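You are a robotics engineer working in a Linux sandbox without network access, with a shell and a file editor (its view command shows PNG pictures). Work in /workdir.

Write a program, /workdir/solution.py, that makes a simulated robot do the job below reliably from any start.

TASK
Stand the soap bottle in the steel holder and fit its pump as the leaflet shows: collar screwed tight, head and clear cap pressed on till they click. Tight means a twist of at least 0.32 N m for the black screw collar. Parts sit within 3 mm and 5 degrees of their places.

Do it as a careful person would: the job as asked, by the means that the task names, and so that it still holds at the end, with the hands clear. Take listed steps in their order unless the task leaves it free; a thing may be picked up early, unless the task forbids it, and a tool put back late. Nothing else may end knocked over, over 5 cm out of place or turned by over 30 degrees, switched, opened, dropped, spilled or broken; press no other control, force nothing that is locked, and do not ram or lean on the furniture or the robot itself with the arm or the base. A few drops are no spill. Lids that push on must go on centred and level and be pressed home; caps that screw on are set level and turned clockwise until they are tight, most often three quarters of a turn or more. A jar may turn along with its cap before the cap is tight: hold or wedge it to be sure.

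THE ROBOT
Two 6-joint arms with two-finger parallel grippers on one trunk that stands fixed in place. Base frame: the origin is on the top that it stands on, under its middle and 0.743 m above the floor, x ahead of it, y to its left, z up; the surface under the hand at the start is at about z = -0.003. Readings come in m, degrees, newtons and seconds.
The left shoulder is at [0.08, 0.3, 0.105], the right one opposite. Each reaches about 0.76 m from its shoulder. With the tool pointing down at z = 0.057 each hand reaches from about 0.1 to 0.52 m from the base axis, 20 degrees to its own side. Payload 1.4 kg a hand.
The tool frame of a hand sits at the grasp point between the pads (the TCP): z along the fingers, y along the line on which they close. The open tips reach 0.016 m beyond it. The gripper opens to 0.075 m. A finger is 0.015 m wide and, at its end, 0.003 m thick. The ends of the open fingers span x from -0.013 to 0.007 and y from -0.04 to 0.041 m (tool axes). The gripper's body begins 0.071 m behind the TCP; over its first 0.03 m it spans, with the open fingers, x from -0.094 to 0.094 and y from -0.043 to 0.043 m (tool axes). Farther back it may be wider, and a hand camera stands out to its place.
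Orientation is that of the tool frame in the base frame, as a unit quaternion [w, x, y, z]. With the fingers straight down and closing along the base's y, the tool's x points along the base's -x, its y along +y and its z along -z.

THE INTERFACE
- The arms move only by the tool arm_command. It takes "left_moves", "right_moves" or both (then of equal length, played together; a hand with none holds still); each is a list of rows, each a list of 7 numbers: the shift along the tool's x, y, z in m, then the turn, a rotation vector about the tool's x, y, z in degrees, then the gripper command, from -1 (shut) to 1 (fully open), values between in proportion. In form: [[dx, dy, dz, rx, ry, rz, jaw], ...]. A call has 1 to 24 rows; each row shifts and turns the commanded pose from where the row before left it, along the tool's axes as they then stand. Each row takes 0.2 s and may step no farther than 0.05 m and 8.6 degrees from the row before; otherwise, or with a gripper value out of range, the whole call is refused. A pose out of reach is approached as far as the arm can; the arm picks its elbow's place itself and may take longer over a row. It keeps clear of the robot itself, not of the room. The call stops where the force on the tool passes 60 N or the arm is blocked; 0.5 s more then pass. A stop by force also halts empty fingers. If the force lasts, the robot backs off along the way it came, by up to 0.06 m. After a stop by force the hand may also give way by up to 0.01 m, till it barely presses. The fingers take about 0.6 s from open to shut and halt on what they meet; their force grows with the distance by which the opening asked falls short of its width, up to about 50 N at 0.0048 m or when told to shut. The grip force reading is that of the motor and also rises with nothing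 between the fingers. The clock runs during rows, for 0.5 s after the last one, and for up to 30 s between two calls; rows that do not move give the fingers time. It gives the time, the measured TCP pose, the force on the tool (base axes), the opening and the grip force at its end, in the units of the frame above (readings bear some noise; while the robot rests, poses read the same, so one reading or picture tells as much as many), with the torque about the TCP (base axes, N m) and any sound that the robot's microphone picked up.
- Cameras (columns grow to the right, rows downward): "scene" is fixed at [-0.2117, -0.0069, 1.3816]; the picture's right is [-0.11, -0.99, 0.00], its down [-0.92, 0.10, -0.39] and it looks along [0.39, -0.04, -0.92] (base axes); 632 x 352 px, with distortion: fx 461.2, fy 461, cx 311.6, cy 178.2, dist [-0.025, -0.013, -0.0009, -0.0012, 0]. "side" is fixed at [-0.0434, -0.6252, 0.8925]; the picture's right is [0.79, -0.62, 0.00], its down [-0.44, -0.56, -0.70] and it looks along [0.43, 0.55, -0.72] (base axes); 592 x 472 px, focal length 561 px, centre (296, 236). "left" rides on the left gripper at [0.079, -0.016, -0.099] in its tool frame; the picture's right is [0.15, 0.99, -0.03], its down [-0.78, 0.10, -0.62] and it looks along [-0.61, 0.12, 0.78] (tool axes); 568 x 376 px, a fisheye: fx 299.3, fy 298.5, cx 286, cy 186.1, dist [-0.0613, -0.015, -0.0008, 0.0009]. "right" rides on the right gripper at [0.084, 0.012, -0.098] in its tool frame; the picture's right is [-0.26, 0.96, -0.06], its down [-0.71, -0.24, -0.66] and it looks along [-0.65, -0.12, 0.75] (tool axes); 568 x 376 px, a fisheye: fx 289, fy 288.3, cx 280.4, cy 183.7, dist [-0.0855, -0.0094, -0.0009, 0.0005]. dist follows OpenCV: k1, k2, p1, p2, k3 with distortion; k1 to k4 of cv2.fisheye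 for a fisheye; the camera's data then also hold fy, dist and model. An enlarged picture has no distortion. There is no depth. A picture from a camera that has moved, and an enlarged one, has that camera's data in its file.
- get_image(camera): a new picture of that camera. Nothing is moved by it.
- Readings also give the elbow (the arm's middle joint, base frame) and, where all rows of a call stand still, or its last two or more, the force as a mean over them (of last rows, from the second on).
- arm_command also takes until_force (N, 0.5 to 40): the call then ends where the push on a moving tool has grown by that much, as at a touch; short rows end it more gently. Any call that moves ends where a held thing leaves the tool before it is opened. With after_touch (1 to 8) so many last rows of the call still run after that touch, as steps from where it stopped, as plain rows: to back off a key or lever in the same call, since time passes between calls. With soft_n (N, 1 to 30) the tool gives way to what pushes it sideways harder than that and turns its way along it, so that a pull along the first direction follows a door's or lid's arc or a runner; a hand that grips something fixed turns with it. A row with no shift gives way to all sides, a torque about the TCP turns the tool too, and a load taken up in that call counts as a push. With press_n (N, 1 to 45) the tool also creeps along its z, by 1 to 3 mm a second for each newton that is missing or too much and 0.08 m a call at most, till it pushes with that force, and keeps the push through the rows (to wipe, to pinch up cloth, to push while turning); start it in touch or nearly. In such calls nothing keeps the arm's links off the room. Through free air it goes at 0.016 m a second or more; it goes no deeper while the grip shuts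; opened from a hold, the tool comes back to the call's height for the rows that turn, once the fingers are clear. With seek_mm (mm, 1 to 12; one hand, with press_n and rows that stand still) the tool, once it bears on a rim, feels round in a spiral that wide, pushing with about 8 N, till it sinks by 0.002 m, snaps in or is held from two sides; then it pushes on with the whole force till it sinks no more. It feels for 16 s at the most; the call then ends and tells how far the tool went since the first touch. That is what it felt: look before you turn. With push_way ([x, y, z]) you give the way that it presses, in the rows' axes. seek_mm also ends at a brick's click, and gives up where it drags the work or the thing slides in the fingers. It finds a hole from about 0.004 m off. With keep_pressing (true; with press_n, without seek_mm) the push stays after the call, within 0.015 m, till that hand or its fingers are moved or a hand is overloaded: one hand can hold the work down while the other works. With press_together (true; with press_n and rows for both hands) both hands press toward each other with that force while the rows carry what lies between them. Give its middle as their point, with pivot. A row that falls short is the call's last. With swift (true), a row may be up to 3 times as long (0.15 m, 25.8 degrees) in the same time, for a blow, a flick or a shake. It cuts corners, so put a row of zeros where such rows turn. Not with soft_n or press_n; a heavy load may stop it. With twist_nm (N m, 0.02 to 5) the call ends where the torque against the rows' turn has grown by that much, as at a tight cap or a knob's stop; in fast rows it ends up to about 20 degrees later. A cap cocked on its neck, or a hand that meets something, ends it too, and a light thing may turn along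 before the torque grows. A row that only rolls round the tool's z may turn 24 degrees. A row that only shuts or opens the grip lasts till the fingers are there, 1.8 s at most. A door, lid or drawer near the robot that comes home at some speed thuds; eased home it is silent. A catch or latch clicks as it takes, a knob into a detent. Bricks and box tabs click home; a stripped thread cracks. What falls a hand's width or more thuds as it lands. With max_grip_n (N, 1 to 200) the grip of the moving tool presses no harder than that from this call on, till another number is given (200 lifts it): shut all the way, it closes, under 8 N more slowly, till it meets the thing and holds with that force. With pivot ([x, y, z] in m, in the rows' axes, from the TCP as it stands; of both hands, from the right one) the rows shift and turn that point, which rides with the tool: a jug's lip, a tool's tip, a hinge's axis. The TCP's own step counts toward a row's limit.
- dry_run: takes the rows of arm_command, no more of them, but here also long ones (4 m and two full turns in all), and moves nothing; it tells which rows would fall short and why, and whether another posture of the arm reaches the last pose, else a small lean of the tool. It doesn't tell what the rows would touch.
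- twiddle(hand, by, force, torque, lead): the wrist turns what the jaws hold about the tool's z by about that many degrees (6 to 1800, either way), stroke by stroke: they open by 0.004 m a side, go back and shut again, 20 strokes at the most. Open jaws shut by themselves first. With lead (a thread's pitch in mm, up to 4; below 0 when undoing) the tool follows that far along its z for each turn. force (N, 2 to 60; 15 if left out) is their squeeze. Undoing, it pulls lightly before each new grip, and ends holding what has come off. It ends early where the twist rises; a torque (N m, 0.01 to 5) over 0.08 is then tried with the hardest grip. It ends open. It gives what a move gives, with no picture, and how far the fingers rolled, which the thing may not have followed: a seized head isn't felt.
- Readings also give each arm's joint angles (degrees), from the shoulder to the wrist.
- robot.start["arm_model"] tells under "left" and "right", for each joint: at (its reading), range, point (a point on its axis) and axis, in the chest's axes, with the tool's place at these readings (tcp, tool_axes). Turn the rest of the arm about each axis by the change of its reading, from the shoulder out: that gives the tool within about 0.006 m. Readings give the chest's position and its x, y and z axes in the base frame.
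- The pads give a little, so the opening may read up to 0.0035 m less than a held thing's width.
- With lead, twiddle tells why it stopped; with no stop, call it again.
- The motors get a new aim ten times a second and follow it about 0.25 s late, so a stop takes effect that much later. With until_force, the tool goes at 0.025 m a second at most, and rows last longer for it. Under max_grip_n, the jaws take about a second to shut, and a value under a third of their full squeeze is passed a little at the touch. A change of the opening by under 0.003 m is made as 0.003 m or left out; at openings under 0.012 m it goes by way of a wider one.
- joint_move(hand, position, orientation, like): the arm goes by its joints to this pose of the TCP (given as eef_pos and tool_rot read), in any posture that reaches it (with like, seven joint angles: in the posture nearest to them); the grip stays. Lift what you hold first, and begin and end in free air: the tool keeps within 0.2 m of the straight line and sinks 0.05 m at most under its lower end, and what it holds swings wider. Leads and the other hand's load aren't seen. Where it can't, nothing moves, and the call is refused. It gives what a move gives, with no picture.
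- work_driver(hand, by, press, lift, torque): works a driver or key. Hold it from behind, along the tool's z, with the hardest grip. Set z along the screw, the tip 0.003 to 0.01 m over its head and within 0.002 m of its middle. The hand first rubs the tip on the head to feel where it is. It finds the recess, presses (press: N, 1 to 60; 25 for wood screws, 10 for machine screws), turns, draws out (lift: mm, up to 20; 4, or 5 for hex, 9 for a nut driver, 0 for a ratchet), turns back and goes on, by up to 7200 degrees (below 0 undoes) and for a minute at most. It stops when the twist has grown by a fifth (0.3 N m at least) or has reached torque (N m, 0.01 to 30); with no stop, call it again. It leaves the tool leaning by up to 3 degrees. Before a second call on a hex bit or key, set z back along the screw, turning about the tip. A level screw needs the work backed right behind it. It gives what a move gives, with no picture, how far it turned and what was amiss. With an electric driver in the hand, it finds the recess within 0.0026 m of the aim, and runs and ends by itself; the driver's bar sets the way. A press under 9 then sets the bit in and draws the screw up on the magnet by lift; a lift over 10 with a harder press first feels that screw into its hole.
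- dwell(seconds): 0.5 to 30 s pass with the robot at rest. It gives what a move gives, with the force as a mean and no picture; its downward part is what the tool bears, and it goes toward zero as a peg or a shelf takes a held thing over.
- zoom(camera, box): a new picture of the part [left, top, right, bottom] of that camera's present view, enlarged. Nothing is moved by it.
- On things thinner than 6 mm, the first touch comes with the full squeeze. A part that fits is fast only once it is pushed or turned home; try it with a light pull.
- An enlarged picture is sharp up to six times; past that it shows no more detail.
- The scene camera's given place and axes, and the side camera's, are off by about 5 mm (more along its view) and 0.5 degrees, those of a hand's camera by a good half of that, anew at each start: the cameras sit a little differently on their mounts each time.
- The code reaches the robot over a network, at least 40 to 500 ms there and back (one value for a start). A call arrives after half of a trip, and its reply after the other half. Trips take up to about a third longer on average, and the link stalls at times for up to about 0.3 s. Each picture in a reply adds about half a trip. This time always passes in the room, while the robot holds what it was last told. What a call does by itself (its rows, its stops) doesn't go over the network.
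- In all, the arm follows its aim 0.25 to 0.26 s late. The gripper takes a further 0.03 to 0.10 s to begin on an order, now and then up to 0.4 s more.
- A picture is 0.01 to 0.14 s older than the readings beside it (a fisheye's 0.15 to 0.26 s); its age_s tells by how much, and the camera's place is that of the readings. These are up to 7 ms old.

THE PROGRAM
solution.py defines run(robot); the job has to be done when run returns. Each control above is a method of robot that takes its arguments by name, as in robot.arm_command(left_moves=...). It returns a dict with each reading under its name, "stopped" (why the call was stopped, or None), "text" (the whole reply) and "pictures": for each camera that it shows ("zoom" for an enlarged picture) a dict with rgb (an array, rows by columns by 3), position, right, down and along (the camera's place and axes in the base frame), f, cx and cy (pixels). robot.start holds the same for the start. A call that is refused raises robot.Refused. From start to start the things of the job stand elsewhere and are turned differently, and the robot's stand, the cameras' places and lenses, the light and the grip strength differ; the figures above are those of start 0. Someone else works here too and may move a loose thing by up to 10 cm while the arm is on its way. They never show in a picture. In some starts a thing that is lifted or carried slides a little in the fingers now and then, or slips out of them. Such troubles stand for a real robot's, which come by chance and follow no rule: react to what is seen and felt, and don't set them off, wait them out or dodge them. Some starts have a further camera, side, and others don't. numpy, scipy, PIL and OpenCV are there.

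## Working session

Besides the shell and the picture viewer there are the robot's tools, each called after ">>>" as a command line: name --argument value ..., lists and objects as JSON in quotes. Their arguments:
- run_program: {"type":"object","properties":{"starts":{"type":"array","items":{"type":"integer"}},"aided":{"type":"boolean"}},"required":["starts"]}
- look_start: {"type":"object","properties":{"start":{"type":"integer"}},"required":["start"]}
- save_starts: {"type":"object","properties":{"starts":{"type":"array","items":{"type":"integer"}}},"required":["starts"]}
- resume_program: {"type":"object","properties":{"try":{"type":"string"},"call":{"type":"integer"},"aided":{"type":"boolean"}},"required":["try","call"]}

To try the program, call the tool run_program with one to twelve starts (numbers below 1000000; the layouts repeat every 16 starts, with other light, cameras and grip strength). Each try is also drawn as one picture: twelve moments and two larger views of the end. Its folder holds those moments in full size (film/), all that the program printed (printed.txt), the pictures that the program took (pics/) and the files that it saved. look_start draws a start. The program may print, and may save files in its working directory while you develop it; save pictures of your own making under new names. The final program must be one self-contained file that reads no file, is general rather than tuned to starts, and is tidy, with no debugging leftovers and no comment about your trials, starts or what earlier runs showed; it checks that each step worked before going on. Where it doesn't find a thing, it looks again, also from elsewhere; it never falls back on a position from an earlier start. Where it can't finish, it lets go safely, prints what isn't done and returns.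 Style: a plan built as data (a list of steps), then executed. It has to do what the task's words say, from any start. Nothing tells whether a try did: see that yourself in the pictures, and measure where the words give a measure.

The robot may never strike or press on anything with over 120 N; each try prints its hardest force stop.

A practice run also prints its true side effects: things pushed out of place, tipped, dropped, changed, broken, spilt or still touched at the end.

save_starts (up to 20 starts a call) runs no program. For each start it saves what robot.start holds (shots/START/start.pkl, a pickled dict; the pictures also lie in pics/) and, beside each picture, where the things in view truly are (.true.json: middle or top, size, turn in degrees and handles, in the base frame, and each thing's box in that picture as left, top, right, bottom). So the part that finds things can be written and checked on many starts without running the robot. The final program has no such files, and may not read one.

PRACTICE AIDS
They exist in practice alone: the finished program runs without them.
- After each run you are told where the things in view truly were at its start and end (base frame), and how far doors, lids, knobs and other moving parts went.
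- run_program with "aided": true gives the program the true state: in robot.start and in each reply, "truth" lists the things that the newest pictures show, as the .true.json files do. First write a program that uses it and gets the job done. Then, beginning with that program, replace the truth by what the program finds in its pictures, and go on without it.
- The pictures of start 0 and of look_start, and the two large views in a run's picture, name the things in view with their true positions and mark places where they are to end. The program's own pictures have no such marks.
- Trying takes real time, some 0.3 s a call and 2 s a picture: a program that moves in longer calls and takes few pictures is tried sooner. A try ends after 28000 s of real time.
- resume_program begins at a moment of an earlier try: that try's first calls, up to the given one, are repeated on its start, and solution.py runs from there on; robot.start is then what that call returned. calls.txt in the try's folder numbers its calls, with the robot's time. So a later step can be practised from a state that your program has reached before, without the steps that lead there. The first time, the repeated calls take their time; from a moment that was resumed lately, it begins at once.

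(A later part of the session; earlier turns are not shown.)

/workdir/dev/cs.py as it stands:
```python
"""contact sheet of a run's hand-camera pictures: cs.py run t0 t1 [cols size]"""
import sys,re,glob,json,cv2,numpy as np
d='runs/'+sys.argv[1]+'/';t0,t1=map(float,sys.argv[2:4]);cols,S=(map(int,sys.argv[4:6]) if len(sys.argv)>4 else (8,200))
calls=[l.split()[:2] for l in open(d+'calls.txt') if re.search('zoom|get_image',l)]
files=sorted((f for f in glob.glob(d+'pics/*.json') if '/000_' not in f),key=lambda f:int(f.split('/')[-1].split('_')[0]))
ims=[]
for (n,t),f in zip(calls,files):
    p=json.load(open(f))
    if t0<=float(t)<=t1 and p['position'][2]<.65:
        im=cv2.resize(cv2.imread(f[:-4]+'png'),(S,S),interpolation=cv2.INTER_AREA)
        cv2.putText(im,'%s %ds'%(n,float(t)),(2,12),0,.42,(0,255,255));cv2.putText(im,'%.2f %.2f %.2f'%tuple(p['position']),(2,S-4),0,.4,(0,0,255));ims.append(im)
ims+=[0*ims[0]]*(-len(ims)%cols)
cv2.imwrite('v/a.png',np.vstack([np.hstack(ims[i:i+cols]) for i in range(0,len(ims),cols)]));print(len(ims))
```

>>> run_program --starts '[162,163,164,165,166,167,169,172,175,216]'

```text
start 162: the program ran to its end; ended at 1084 s after 673 calls; force stops 0; side effects: none; picture: runs/071_start162/film.png
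truly, at the start (base frame, m): steel holder middle [0.351, -0.006, 0.006], turned -74.0 degrees; hand soap bottle middle [0.336, 0.203, 0.05], turned 54.0 degrees; foaming pump middle [0.416, 0.17, 0.069], turned -89.0 degrees; black screw collar middle [0.237, -0.155, 0.007], turned -178.0 degrees; white pump head middle [0.324, -0.214, 0.009], turned 141.0 degrees; clear cap middle [0.189, -0.196, 0.009], turned 76.0 degrees; cap board middle [0.293, -0.261, -0.005], turned -121.0 degrees; bottle board middle [0.369, 0.145, 0.044], turned -100.0 degrees; pump leaflet middle [0.563, -0.413, 0.114], turned -98.0 degrees
truly, at the end (base frame, m): steel holder middle [0.351, -0.006, 0.006], turned -74.0 degrees; hand soap bottle middle [0.351, -0.006, 0.052], turned 17.0 degrees; foaming pump middle [0.351, -0.006, 0.076], turned -117.0 degrees; black screw collar middle [0.351, -0.006, 0.104], turned 115.0 degrees; white pump head middle [0.351, -0.004, 0.142], turned -160.0 degrees; clear cap middle [0.351, -0.006, 0.134], turned -145.0 degrees; cap board middle [0.293, -0.261, -0.005], turned -121.0 degrees; pump leaflet middle [0.563, -0.413, 0.114], turned -98.0 degrees; bottle board middle [0.368, 0.146, 0.044], turned -100.0 degrees
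The bottle stands in its holder with pump, collar, head and cap fitted.

start 163: the program ran to its end; ended at 1090 s after 809 calls; force stops 0; side effects: none; picture: runs/071_start163/film.png
truly, at the start (base frame, m): steel holder middle [0.347, -0.025, 0.01], turned -172.0 degrees; hand soap bottle middle [0.398, 0.126, 0.054], turned -74.0 degrees; foaming pump middle [0.379, 0.215, 0.074], turned -2.0 degrees; black screw collar middle [0.324, -0.324, 0.014], turned -112.0 degrees; white pump head middle [0.384, -0.231, 0.004], turned 3.0 degrees; clear cap middle [0.188, -0.305, 0.012], turned 0.0 degrees; pump leaflet middle [0.533, -0.291, 0.135], turned -95.0 degrees; bottle board middle [0.336, 0.181, 0.048], turned -89.0 degrees; cap board middle [0.31, -0.314, -0.002], turned -89.0 degrees
truly, at the end (base frame, m): steel holder middle [0.347, -0.025, 0.01], turned -172.0 degrees; hand soap bottle middle [0.347, -0.025, 0.057], turned -171.0 degrees; foaming pump middle [0.347, -0.026, 0.081], turned -42.0 degrees; black screw collar middle [0.347, -0.025, 0.11], turned 15.0 degrees; white pump head middle [0.347, -0.023, 0.149], turned -174.0 degrees; clear cap middle [0.347, -0.025, 0.14], turned -124.0 degrees; cap board middle [0.31, -0.314, -0.002], turned -89.0 degrees; bottle board middle [0.336, 0.181, 0.048], turned -89.0 degrees; pump leaflet middle [0.533, -0.291, 0.135], turned -95.0 degrees
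The bottle stands in its holder with pump, collar, head and cap fitted.

start 164: the program ran to its end; ended at 973 s after 637 calls; force stops 0; side effects: none; picture: runs/071_start164/film.png
truly, at the start (base frame, m): steel holder middle [0.254, -0.098, 0.007], turned -3.0 degrees; hand soap bottle middle [0.34, 0.076, 0.052], turned -168.0 degrees; foaming pump middle [0.287, 0.14, 0.071], turned 82.0 degrees; black screw collar middle [0.253, -0.311, 0.012], turned -106.0 degrees; white pump head middle [0.283, -0.347, 0.01], turned 135.0 degrees; clear cap middle [0.34, -0.309, 0.018], turned 85.0 degrees; pump leaflet middle [0.507, -0.356, 0.128], turned -91.0 degrees; cap board middle [0.282, -0.344, -0.005], turned -91.0 degrees; bottle board middle [0.259, 0.093, 0.045], turned -68.0 degrees
truly, at the end (base frame, m): steel holder middle [0.254, -0.098, 0.007], turned -3.0 degrees; hand soap bottle middle [0.254, -0.098, 0.055], turned 175.0 degrees; foaming pump middle [0.254, -0.098, 0.079], turned 51.0 degrees; black screw collar middle [0.254, -0.098, 0.107], turned -63.0 degrees; white pump head middle [0.254, -0.096, 0.146], turned 174.0 degrees; clear cap middle [0.254, -0.098, 0.138], turned -120.0 degrees; cap board middle [0.282, -0.344, -0.005], turned -91.0 degrees; pump leaflet middle [0.507, -0.356, 0.128], turned -91.0 degrees; bottle board middle [0.259, 0.094, 0.045], turned -68.0 degrees
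The bottle stands in its holder with pump, collar, head and cap fitted.

start 165: the program ran to its end; ended at 1225 s after 742 calls; force stops 0; side effects: none; picture: runs/071_start165/film.png
truly, at the start (base frame, m): steel holder middle [0.269, -0.022, 0.01], turned -45.0 degrees; hand soap bottle middle [0.317, 0.114, 0.055], turned 4.0 degrees; foaming pump middle [0.371, 0.209, 0.075], turned -115.0 degrees; black screw collar middle [0.221, -0.213, 0.015], turned -38.0 degrees; white pump head middle [0.294, -0.299, 0.012], turned 9.0 degrees; clear cap middle [0.317, -0.22, 0.021], turned -17.0 degrees; pump leaflet middle [0.509, -0.394, 0.131], turned -82.0 degrees; bottle board middle [0.325, 0.178, 0.049], turned -93.0 degrees; cap board middle [0.271, -0.274, -0.002], turned -100.0 degrees
truly, at the end (base frame, m): steel holder middle [0.27, -0.022, 0.01], turned -45.0 degrees; hand soap bottle middle [0.27, -0.023, 0.058], turned -45.0 degrees; foaming pump middle [0.271, -0.022, 0.083], turned -153.0 degrees; black screw collar middle [0.27, -0.023, 0.112], turned -45.0 degrees; white pump head middle [0.272, -0.021, 0.152], turned 133.0 degrees; clear cap middle [0.27, -0.023, 0.143], turned -76.0 degrees; cap board middle [0.271, -0.274, -0.002], turned -100.0 degrees; pump leaflet middle [0.509, -0.394, 0.131], turned -82.0 degrees; bottle board middle [0.323, 0.178, 0.049], turned -93.0 degrees
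Setback in the step 'set the head on the pump': the head isn't seen where it should be.
The bottle stands in its holder with pump, collar, head and cap fitted.

start 166: the program ran to its end; ended at 1025 s after 729 calls; force stops 0; side effects: none; picture: runs/071_start166/film.png
truly, at the start (base frame, m): steel holder middle [0.319, -0.071, 0.016], turned 158.0 degrees; hand soap bottle middle [0.318, 0.104, 0.062], turned -115.0 degrees; foaming pump middle [0.387, 0.162, 0.082], turned -25.0 degrees; black screw collar middle [0.223, -0.276, 0.021], turned 145.0 degrees; white pump head middle [0.265, -0.331, 0.018], turned -179.0 degrees; clear cap middle [0.303, -0.338, 0.026], turned 80.0 degrees; pump leaflet middle [0.546, -0.339, 0.14], turned -91.0 degrees; bottle board middle [0.337, 0.135, 0.055], turned -99.0 degrees; cap board middle [0.256, -0.321, 0.003], turned -79.0 degrees
truly, at the end (base frame, m): steel holder middle [0.319, -0.071, 0.016], turned 157.0 degrees; hand soap bottle middle [0.32, -0.071, 0.065], turned -113.0 degrees; foaming pump middle [0.32, -0.071, 0.09], turned -63.0 degrees; black screw collar middle [0.32, -0.071, 0.12], turned -21.0 degrees; white pump head middle [0.319, -0.073, 0.16], turned -23.0 degrees; clear cap middle [0.32, -0.071, 0.151], turned -109.0 degrees; cap board middle [0.258, -0.322, 0.003], turned -79.0 degrees; bottle board middle [0.337, 0.135, 0.055], turned -99.0 degrees; pump leaflet middle [0.546, -0.339, 0.14], turned -91.0 degrees
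The bottle stands in its holder with pump, collar, head and cap fitted.

start 167: the program ran to its end; ended at 1190 s after 802 calls; force stops 0; side effects: none; picture: runs/071_start167/film.png
truly, at the start (base frame, m): steel holder middle [0.361, -0.139, 0.013], turned 38.0 degrees; hand soap bottle middle [0.356, 0.115, 0.056], turned 127.0 degrees; foaming pump middle [0.351, 0.181, 0.075], turned -14.0 degrees; black screw collar middle [0.34, -0.281, 0.018], turned 177.0 degrees; white pump head middle [0.428, -0.333, 0.008], turned -151.0 degrees; clear cap middle [0.249, -0.304, 0.024], turned -20.0 degrees; cap board middle [0.318, -0.336, 0.002], turned -84.0 degrees; bottle board middle [0.317, 0.141, 0.05], turned -77.0 degrees; pump leaflet middle [0.556, -0.378, 0.123], turned -86.0 degrees
truly, at the end (base frame, m): steel holder middle [0.361, -0.139, 0.013], turned 39.0 degrees; hand soap bottle middle [0.362, -0.139, 0.059], turned 129.0 degrees; foaming pump middle [0.361, -0.139, 0.082], turned -44.0 degrees; black screw collar middle [0.362, -0.139, 0.11], turned -37.0 degrees; white pump head middle [0.359, -0.141, 0.148], turned -53.0 degrees; clear cap middle [0.362, -0.139, 0.14], turned -116.0 degrees; cap board middle [0.318, -0.336, 0.002], turned -84.0 degrees; bottle board middle [0.317, 0.141, 0.05], turned -77.0 degrees; pump leaflet middle [0.556, -0.378, 0.123], turned -86.0 degrees
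The bottle stands in its holder with pump, collar, head and cap fitted.

start 169: the program ran to its end; ended at 1285 s after 860 calls; force stops 0; side effects: none; picture: runs/071_start169/film.png
truly, at the start (base frame, m): steel holder middle [0.286, -0.126, 0.012], turned 142.0 degrees; hand soap bottle middle [0.22, 0.036, 0.057], turned -141.0 degrees; foaming pump middle [0.326, 0.066, 0.077], turned 89.0 degrees; black screw collar middle [0.175, -0.284, 0.017], turned -109.0 degrees; white pump head middle [0.239, -0.34, 0.015], turned -2.0 degrees; clear cap middle [0.312, -0.385, 0.015], turned 96.0 degrees; pump leaflet middle [0.48, -0.461, 0.134], turned -96.0 degrees; cap board middle [0.209, -0.351, 0.0], turned -90.0 degrees; bottle board middle [0.278, 0.04, 0.051], turned -100.0 degrees
truly, at the end (base frame, m): steel holder middle [0.286, -0.126, 0.012], turned 142.0 degrees; hand soap bottle middle [0.286, -0.126, 0.06], turned -130.0 degrees; foaming pump middle [0.285, -0.126, 0.084], turned 73.0 degrees; black screw collar middle [0.286, -0.126, 0.113], turned 146.0 degrees; white pump head middle [0.284, -0.128, 0.152], turned -39.0 degrees; clear cap middle [0.286, -0.126, 0.144], turned -144.0 degrees; cap board middle [0.209, -0.351, 0.0], turned -90.0 degrees; pump leaflet middle [0.48, -0.461, 0.134], turned -96.0 degrees
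Setback in the step 'stand the bottle in the holder': the bottle can't be lined up.
The bottle stands in its holder with pump, collar, head and cap fitted.

start 172: the program ran to its end; ended at 1207 s after 741 calls; force stops 0; side effects: none; picture: runs/071_start172/film.png
truly, at the start (base frame, m): steel holder middle [0.32, 0.05, 0.008], turned -9.0 degrees; hand soap bottle middle [0.285, 0.15, 0.054], turned 38.0 degrees; foaming pump middle [0.335, 0.276, 0.074], turned 55.0 degrees; black screw collar middle [0.339, -0.227, 0.013], turned -164.0 degrees; white pump head middle [0.292, -0.081, 0.003], turned -144.0 degrees; clear cap middle [0.394, -0.157, 0.011], turned -18.0 degrees; pump leaflet middle [0.512, -0.33, 0.135], turned -93.0 degrees; bottle board middle [0.305, 0.229, 0.047], turned -70.0 degrees; cap board middle [0.272, -0.218, -0.004], turned -130.0 degrees
truly, at the end (base frame, m): steel holder middle [0.32, 0.05, 0.008], turned -9.0 degrees; hand soap bottle middle [0.32, 0.05, 0.057], turned 81.0 degrees; foaming pump middle [0.32, 0.05, 0.082], turned 14.0 degrees; black screw collar middle [0.32, 0.05, 0.112], turned 86.0 degrees; white pump head middle [0.318, 0.051, 0.152], turned -100.0 degrees; clear cap middle [0.32, 0.05, 0.143], turned 59.0 degrees; bottle board middle [0.304, 0.23, 0.047], turned -70.0 degrees; cap board middle [0.272, -0.218, -0.004], turned -130.0 degrees; pump leaflet middle [0.512, -0.33, 0.135], turned -93.0 degrees
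Setback in the step 'set the head on the pump': the head isn't seen where it should be.
The bottle stands in its holder with pump, collar, head and cap fitted.

start 175: the program ran to its end; ended at 1060 s after 669 calls; force stops 0; side effects: none; picture: runs/071_start175/film.png
truly, at the start (base frame, m): steel holder middle [0.257, -0.112, 0.007], turned 40.0 degrees; hand soap bottle middle [0.349, 0.044, 0.054], turned -57.0 degrees; foaming pump middle [0.355, 0.139, 0.074], turned 85.0 degrees; black screw collar middle [0.226, -0.37, 0.012], turned -147.0 degrees; white pump head middle [0.365, -0.327, 0.01], turned -60.0 degrees; clear cap middle [0.282, -0.338, 0.018], turned 117.0 degrees; cap board middle [0.292, -0.356, -0.005], turned -121.0 degrees; bottle board middle [0.315, 0.099, 0.047], turned -83.0 degrees; pump leaflet middle [0.556, -0.461, 0.114], turned -95.0 degrees
truly, at the end (base frame, m): steel holder middle [0.257, -0.112, 0.007], turned 40.0 degrees; hand soap bottle middle [0.257, -0.112, 0.057], turned -50.0 degrees; foaming pump middle [0.257, -0.112, 0.082], turned 52.0 degrees; black screw collar middle [0.257, -0.112, 0.112], turned -146.0 degrees; white pump head middle [0.255, -0.113, 0.152], turned -51.0 degrees; clear cap middle [0.257, -0.112, 0.144], turned -131.0 degrees; cap board middle [0.292, -0.356, -0.005], turned -121.0 degrees
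The bottle stands in its holder with pump, collar, head and cap fitted.

start 216: the program ran to its end; ended at 1564 s after 821 calls; force stops 0; side effects: none; picture: runs/071_start216/film.png
truly, at the start (base frame, m): steel holder middle [0.264, -0.043, 0.007], turned 123.0 degrees; hand soap bottle middle [0.246, 0.171, 0.05], turned -15.0 degrees; foaming pump middle [0.301, 0.216, 0.07], turned 29.0 degrees; black screw collar middle [0.311, -0.26, 0.011], turned 169.0 degrees; white pump head middle [0.152, -0.248, 0.002], turned -84.0 degrees; clear cap middle [0.259, -0.226, 0.017], turned 62.0 degrees; pump leaflet middle [0.501, -0.293, 0.116], turned -87.0 degrees; bottle board middle [0.281, 0.166, 0.044], turned -60.0 degrees; cap board middle [0.261, -0.212, -0.005], turned -86.0 degrees
truly, at the end (base frame, m): steel holder middle [0.265, -0.043, 0.007], turned 124.0 degrees; hand soap bottle middle [0.265, -0.043, 0.053], turned 34.0 degrees; foaming pump middle [0.266, -0.042, 0.077], turned -5.0 degrees; black screw collar middle [0.265, -0.043, 0.106], turned 168.0 degrees; white pump head middle [0.267, -0.044, 0.144], turned 34.0 degrees; clear cap middle [0.265, -0.043, 0.136], turned -122.0 degrees; cap board middle [0.261, -0.212, -0.005], turned -86.0 degrees; bottle board middle [0.282, 0.167, 0.044], turned -59.0 degrees; pump leaflet middle [0.501, -0.293, 0.116], turned -87.0 degrees
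The bottle stands in its holder with pump, collar, head and cap fitted.
```

```bash
cd /workdir; python3 dev/cs.py 071_start165 760 1010 10 128 && cp v/a.png v/s165.png; python3 dev/cs.py 071_start172 740 990 10 128 && cp v/a.png v/s172.png; python3 dev/cs.py 071_start169 220 520 10 128 && cp v/a.png v/s169.png; cmp solution.py data/solution_071.py && echo same
```

```text
40
30
60
same
```

View /workdir/v/s165.png

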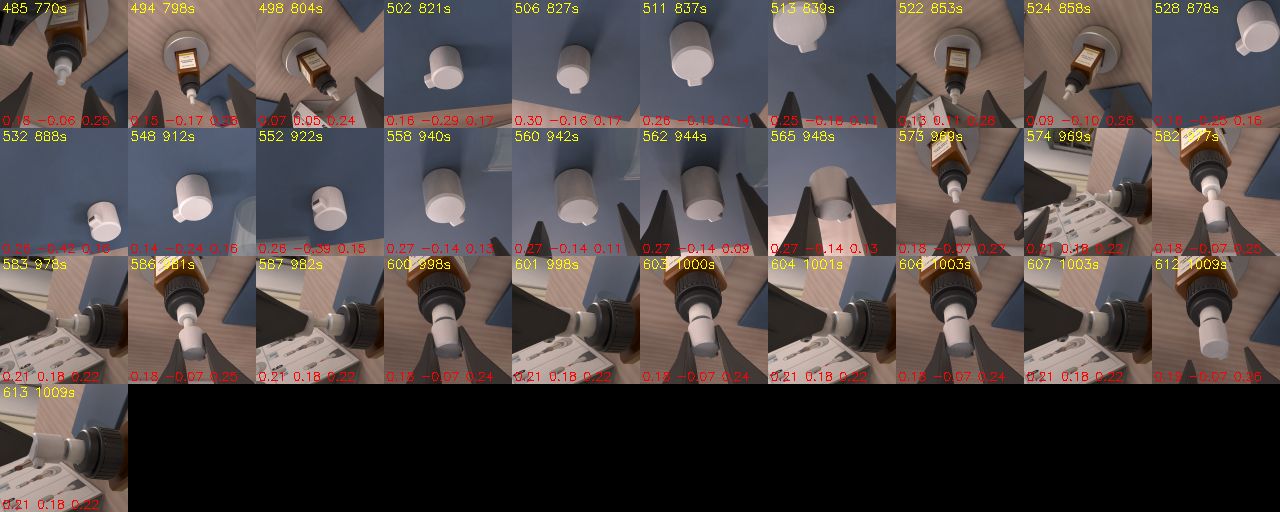

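View /workdir/v/s172.png

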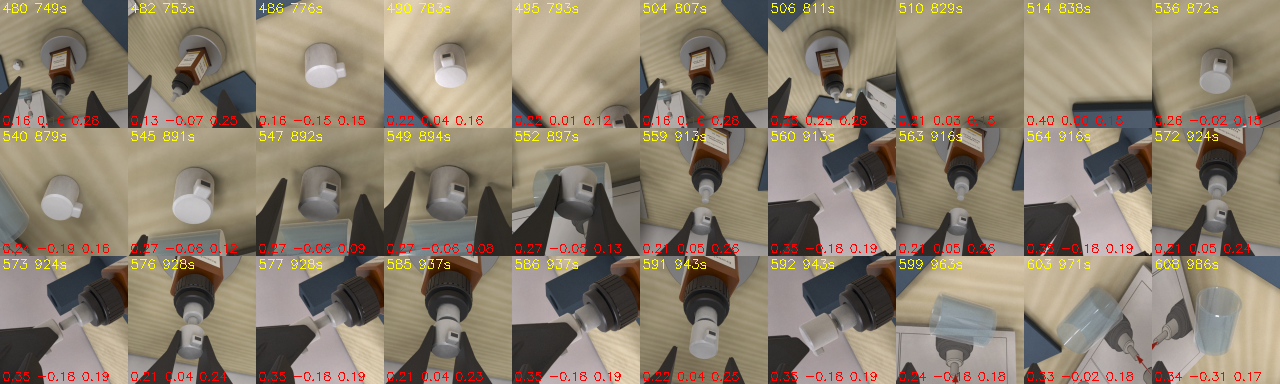

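View /workdir/v/s169.png

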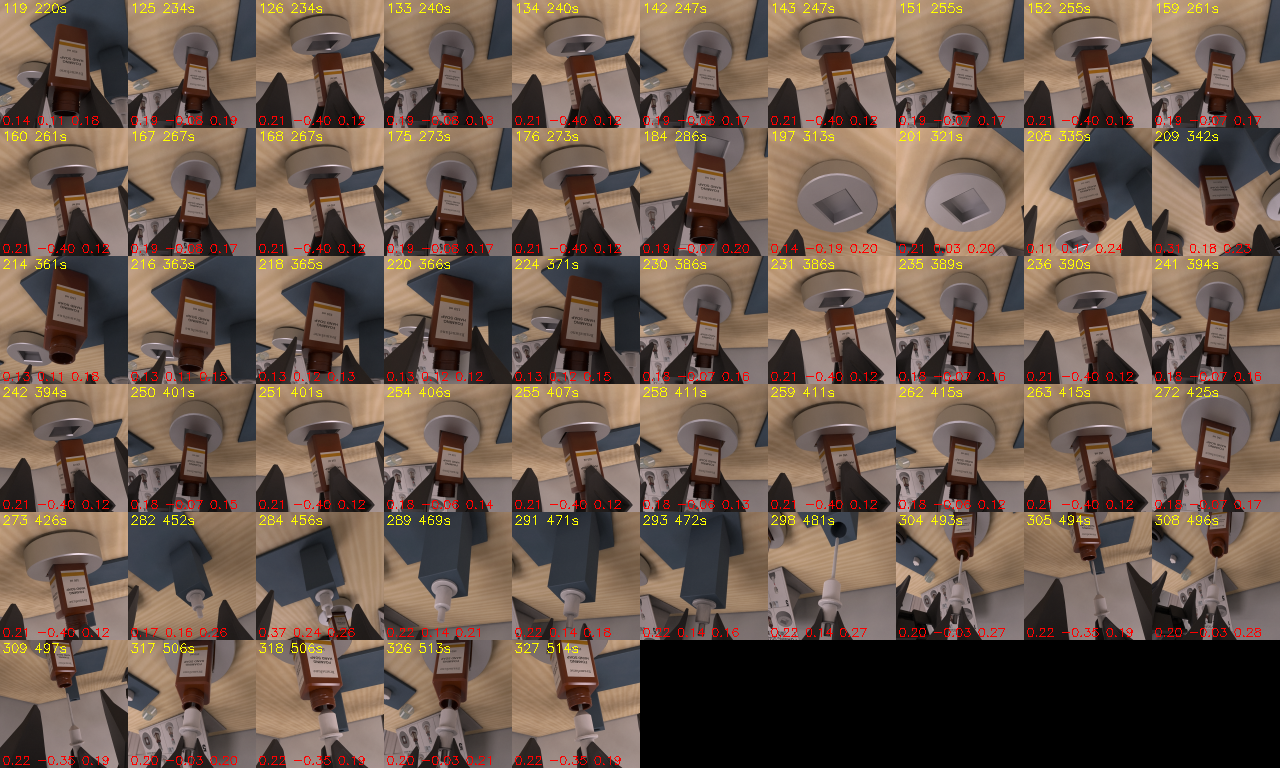

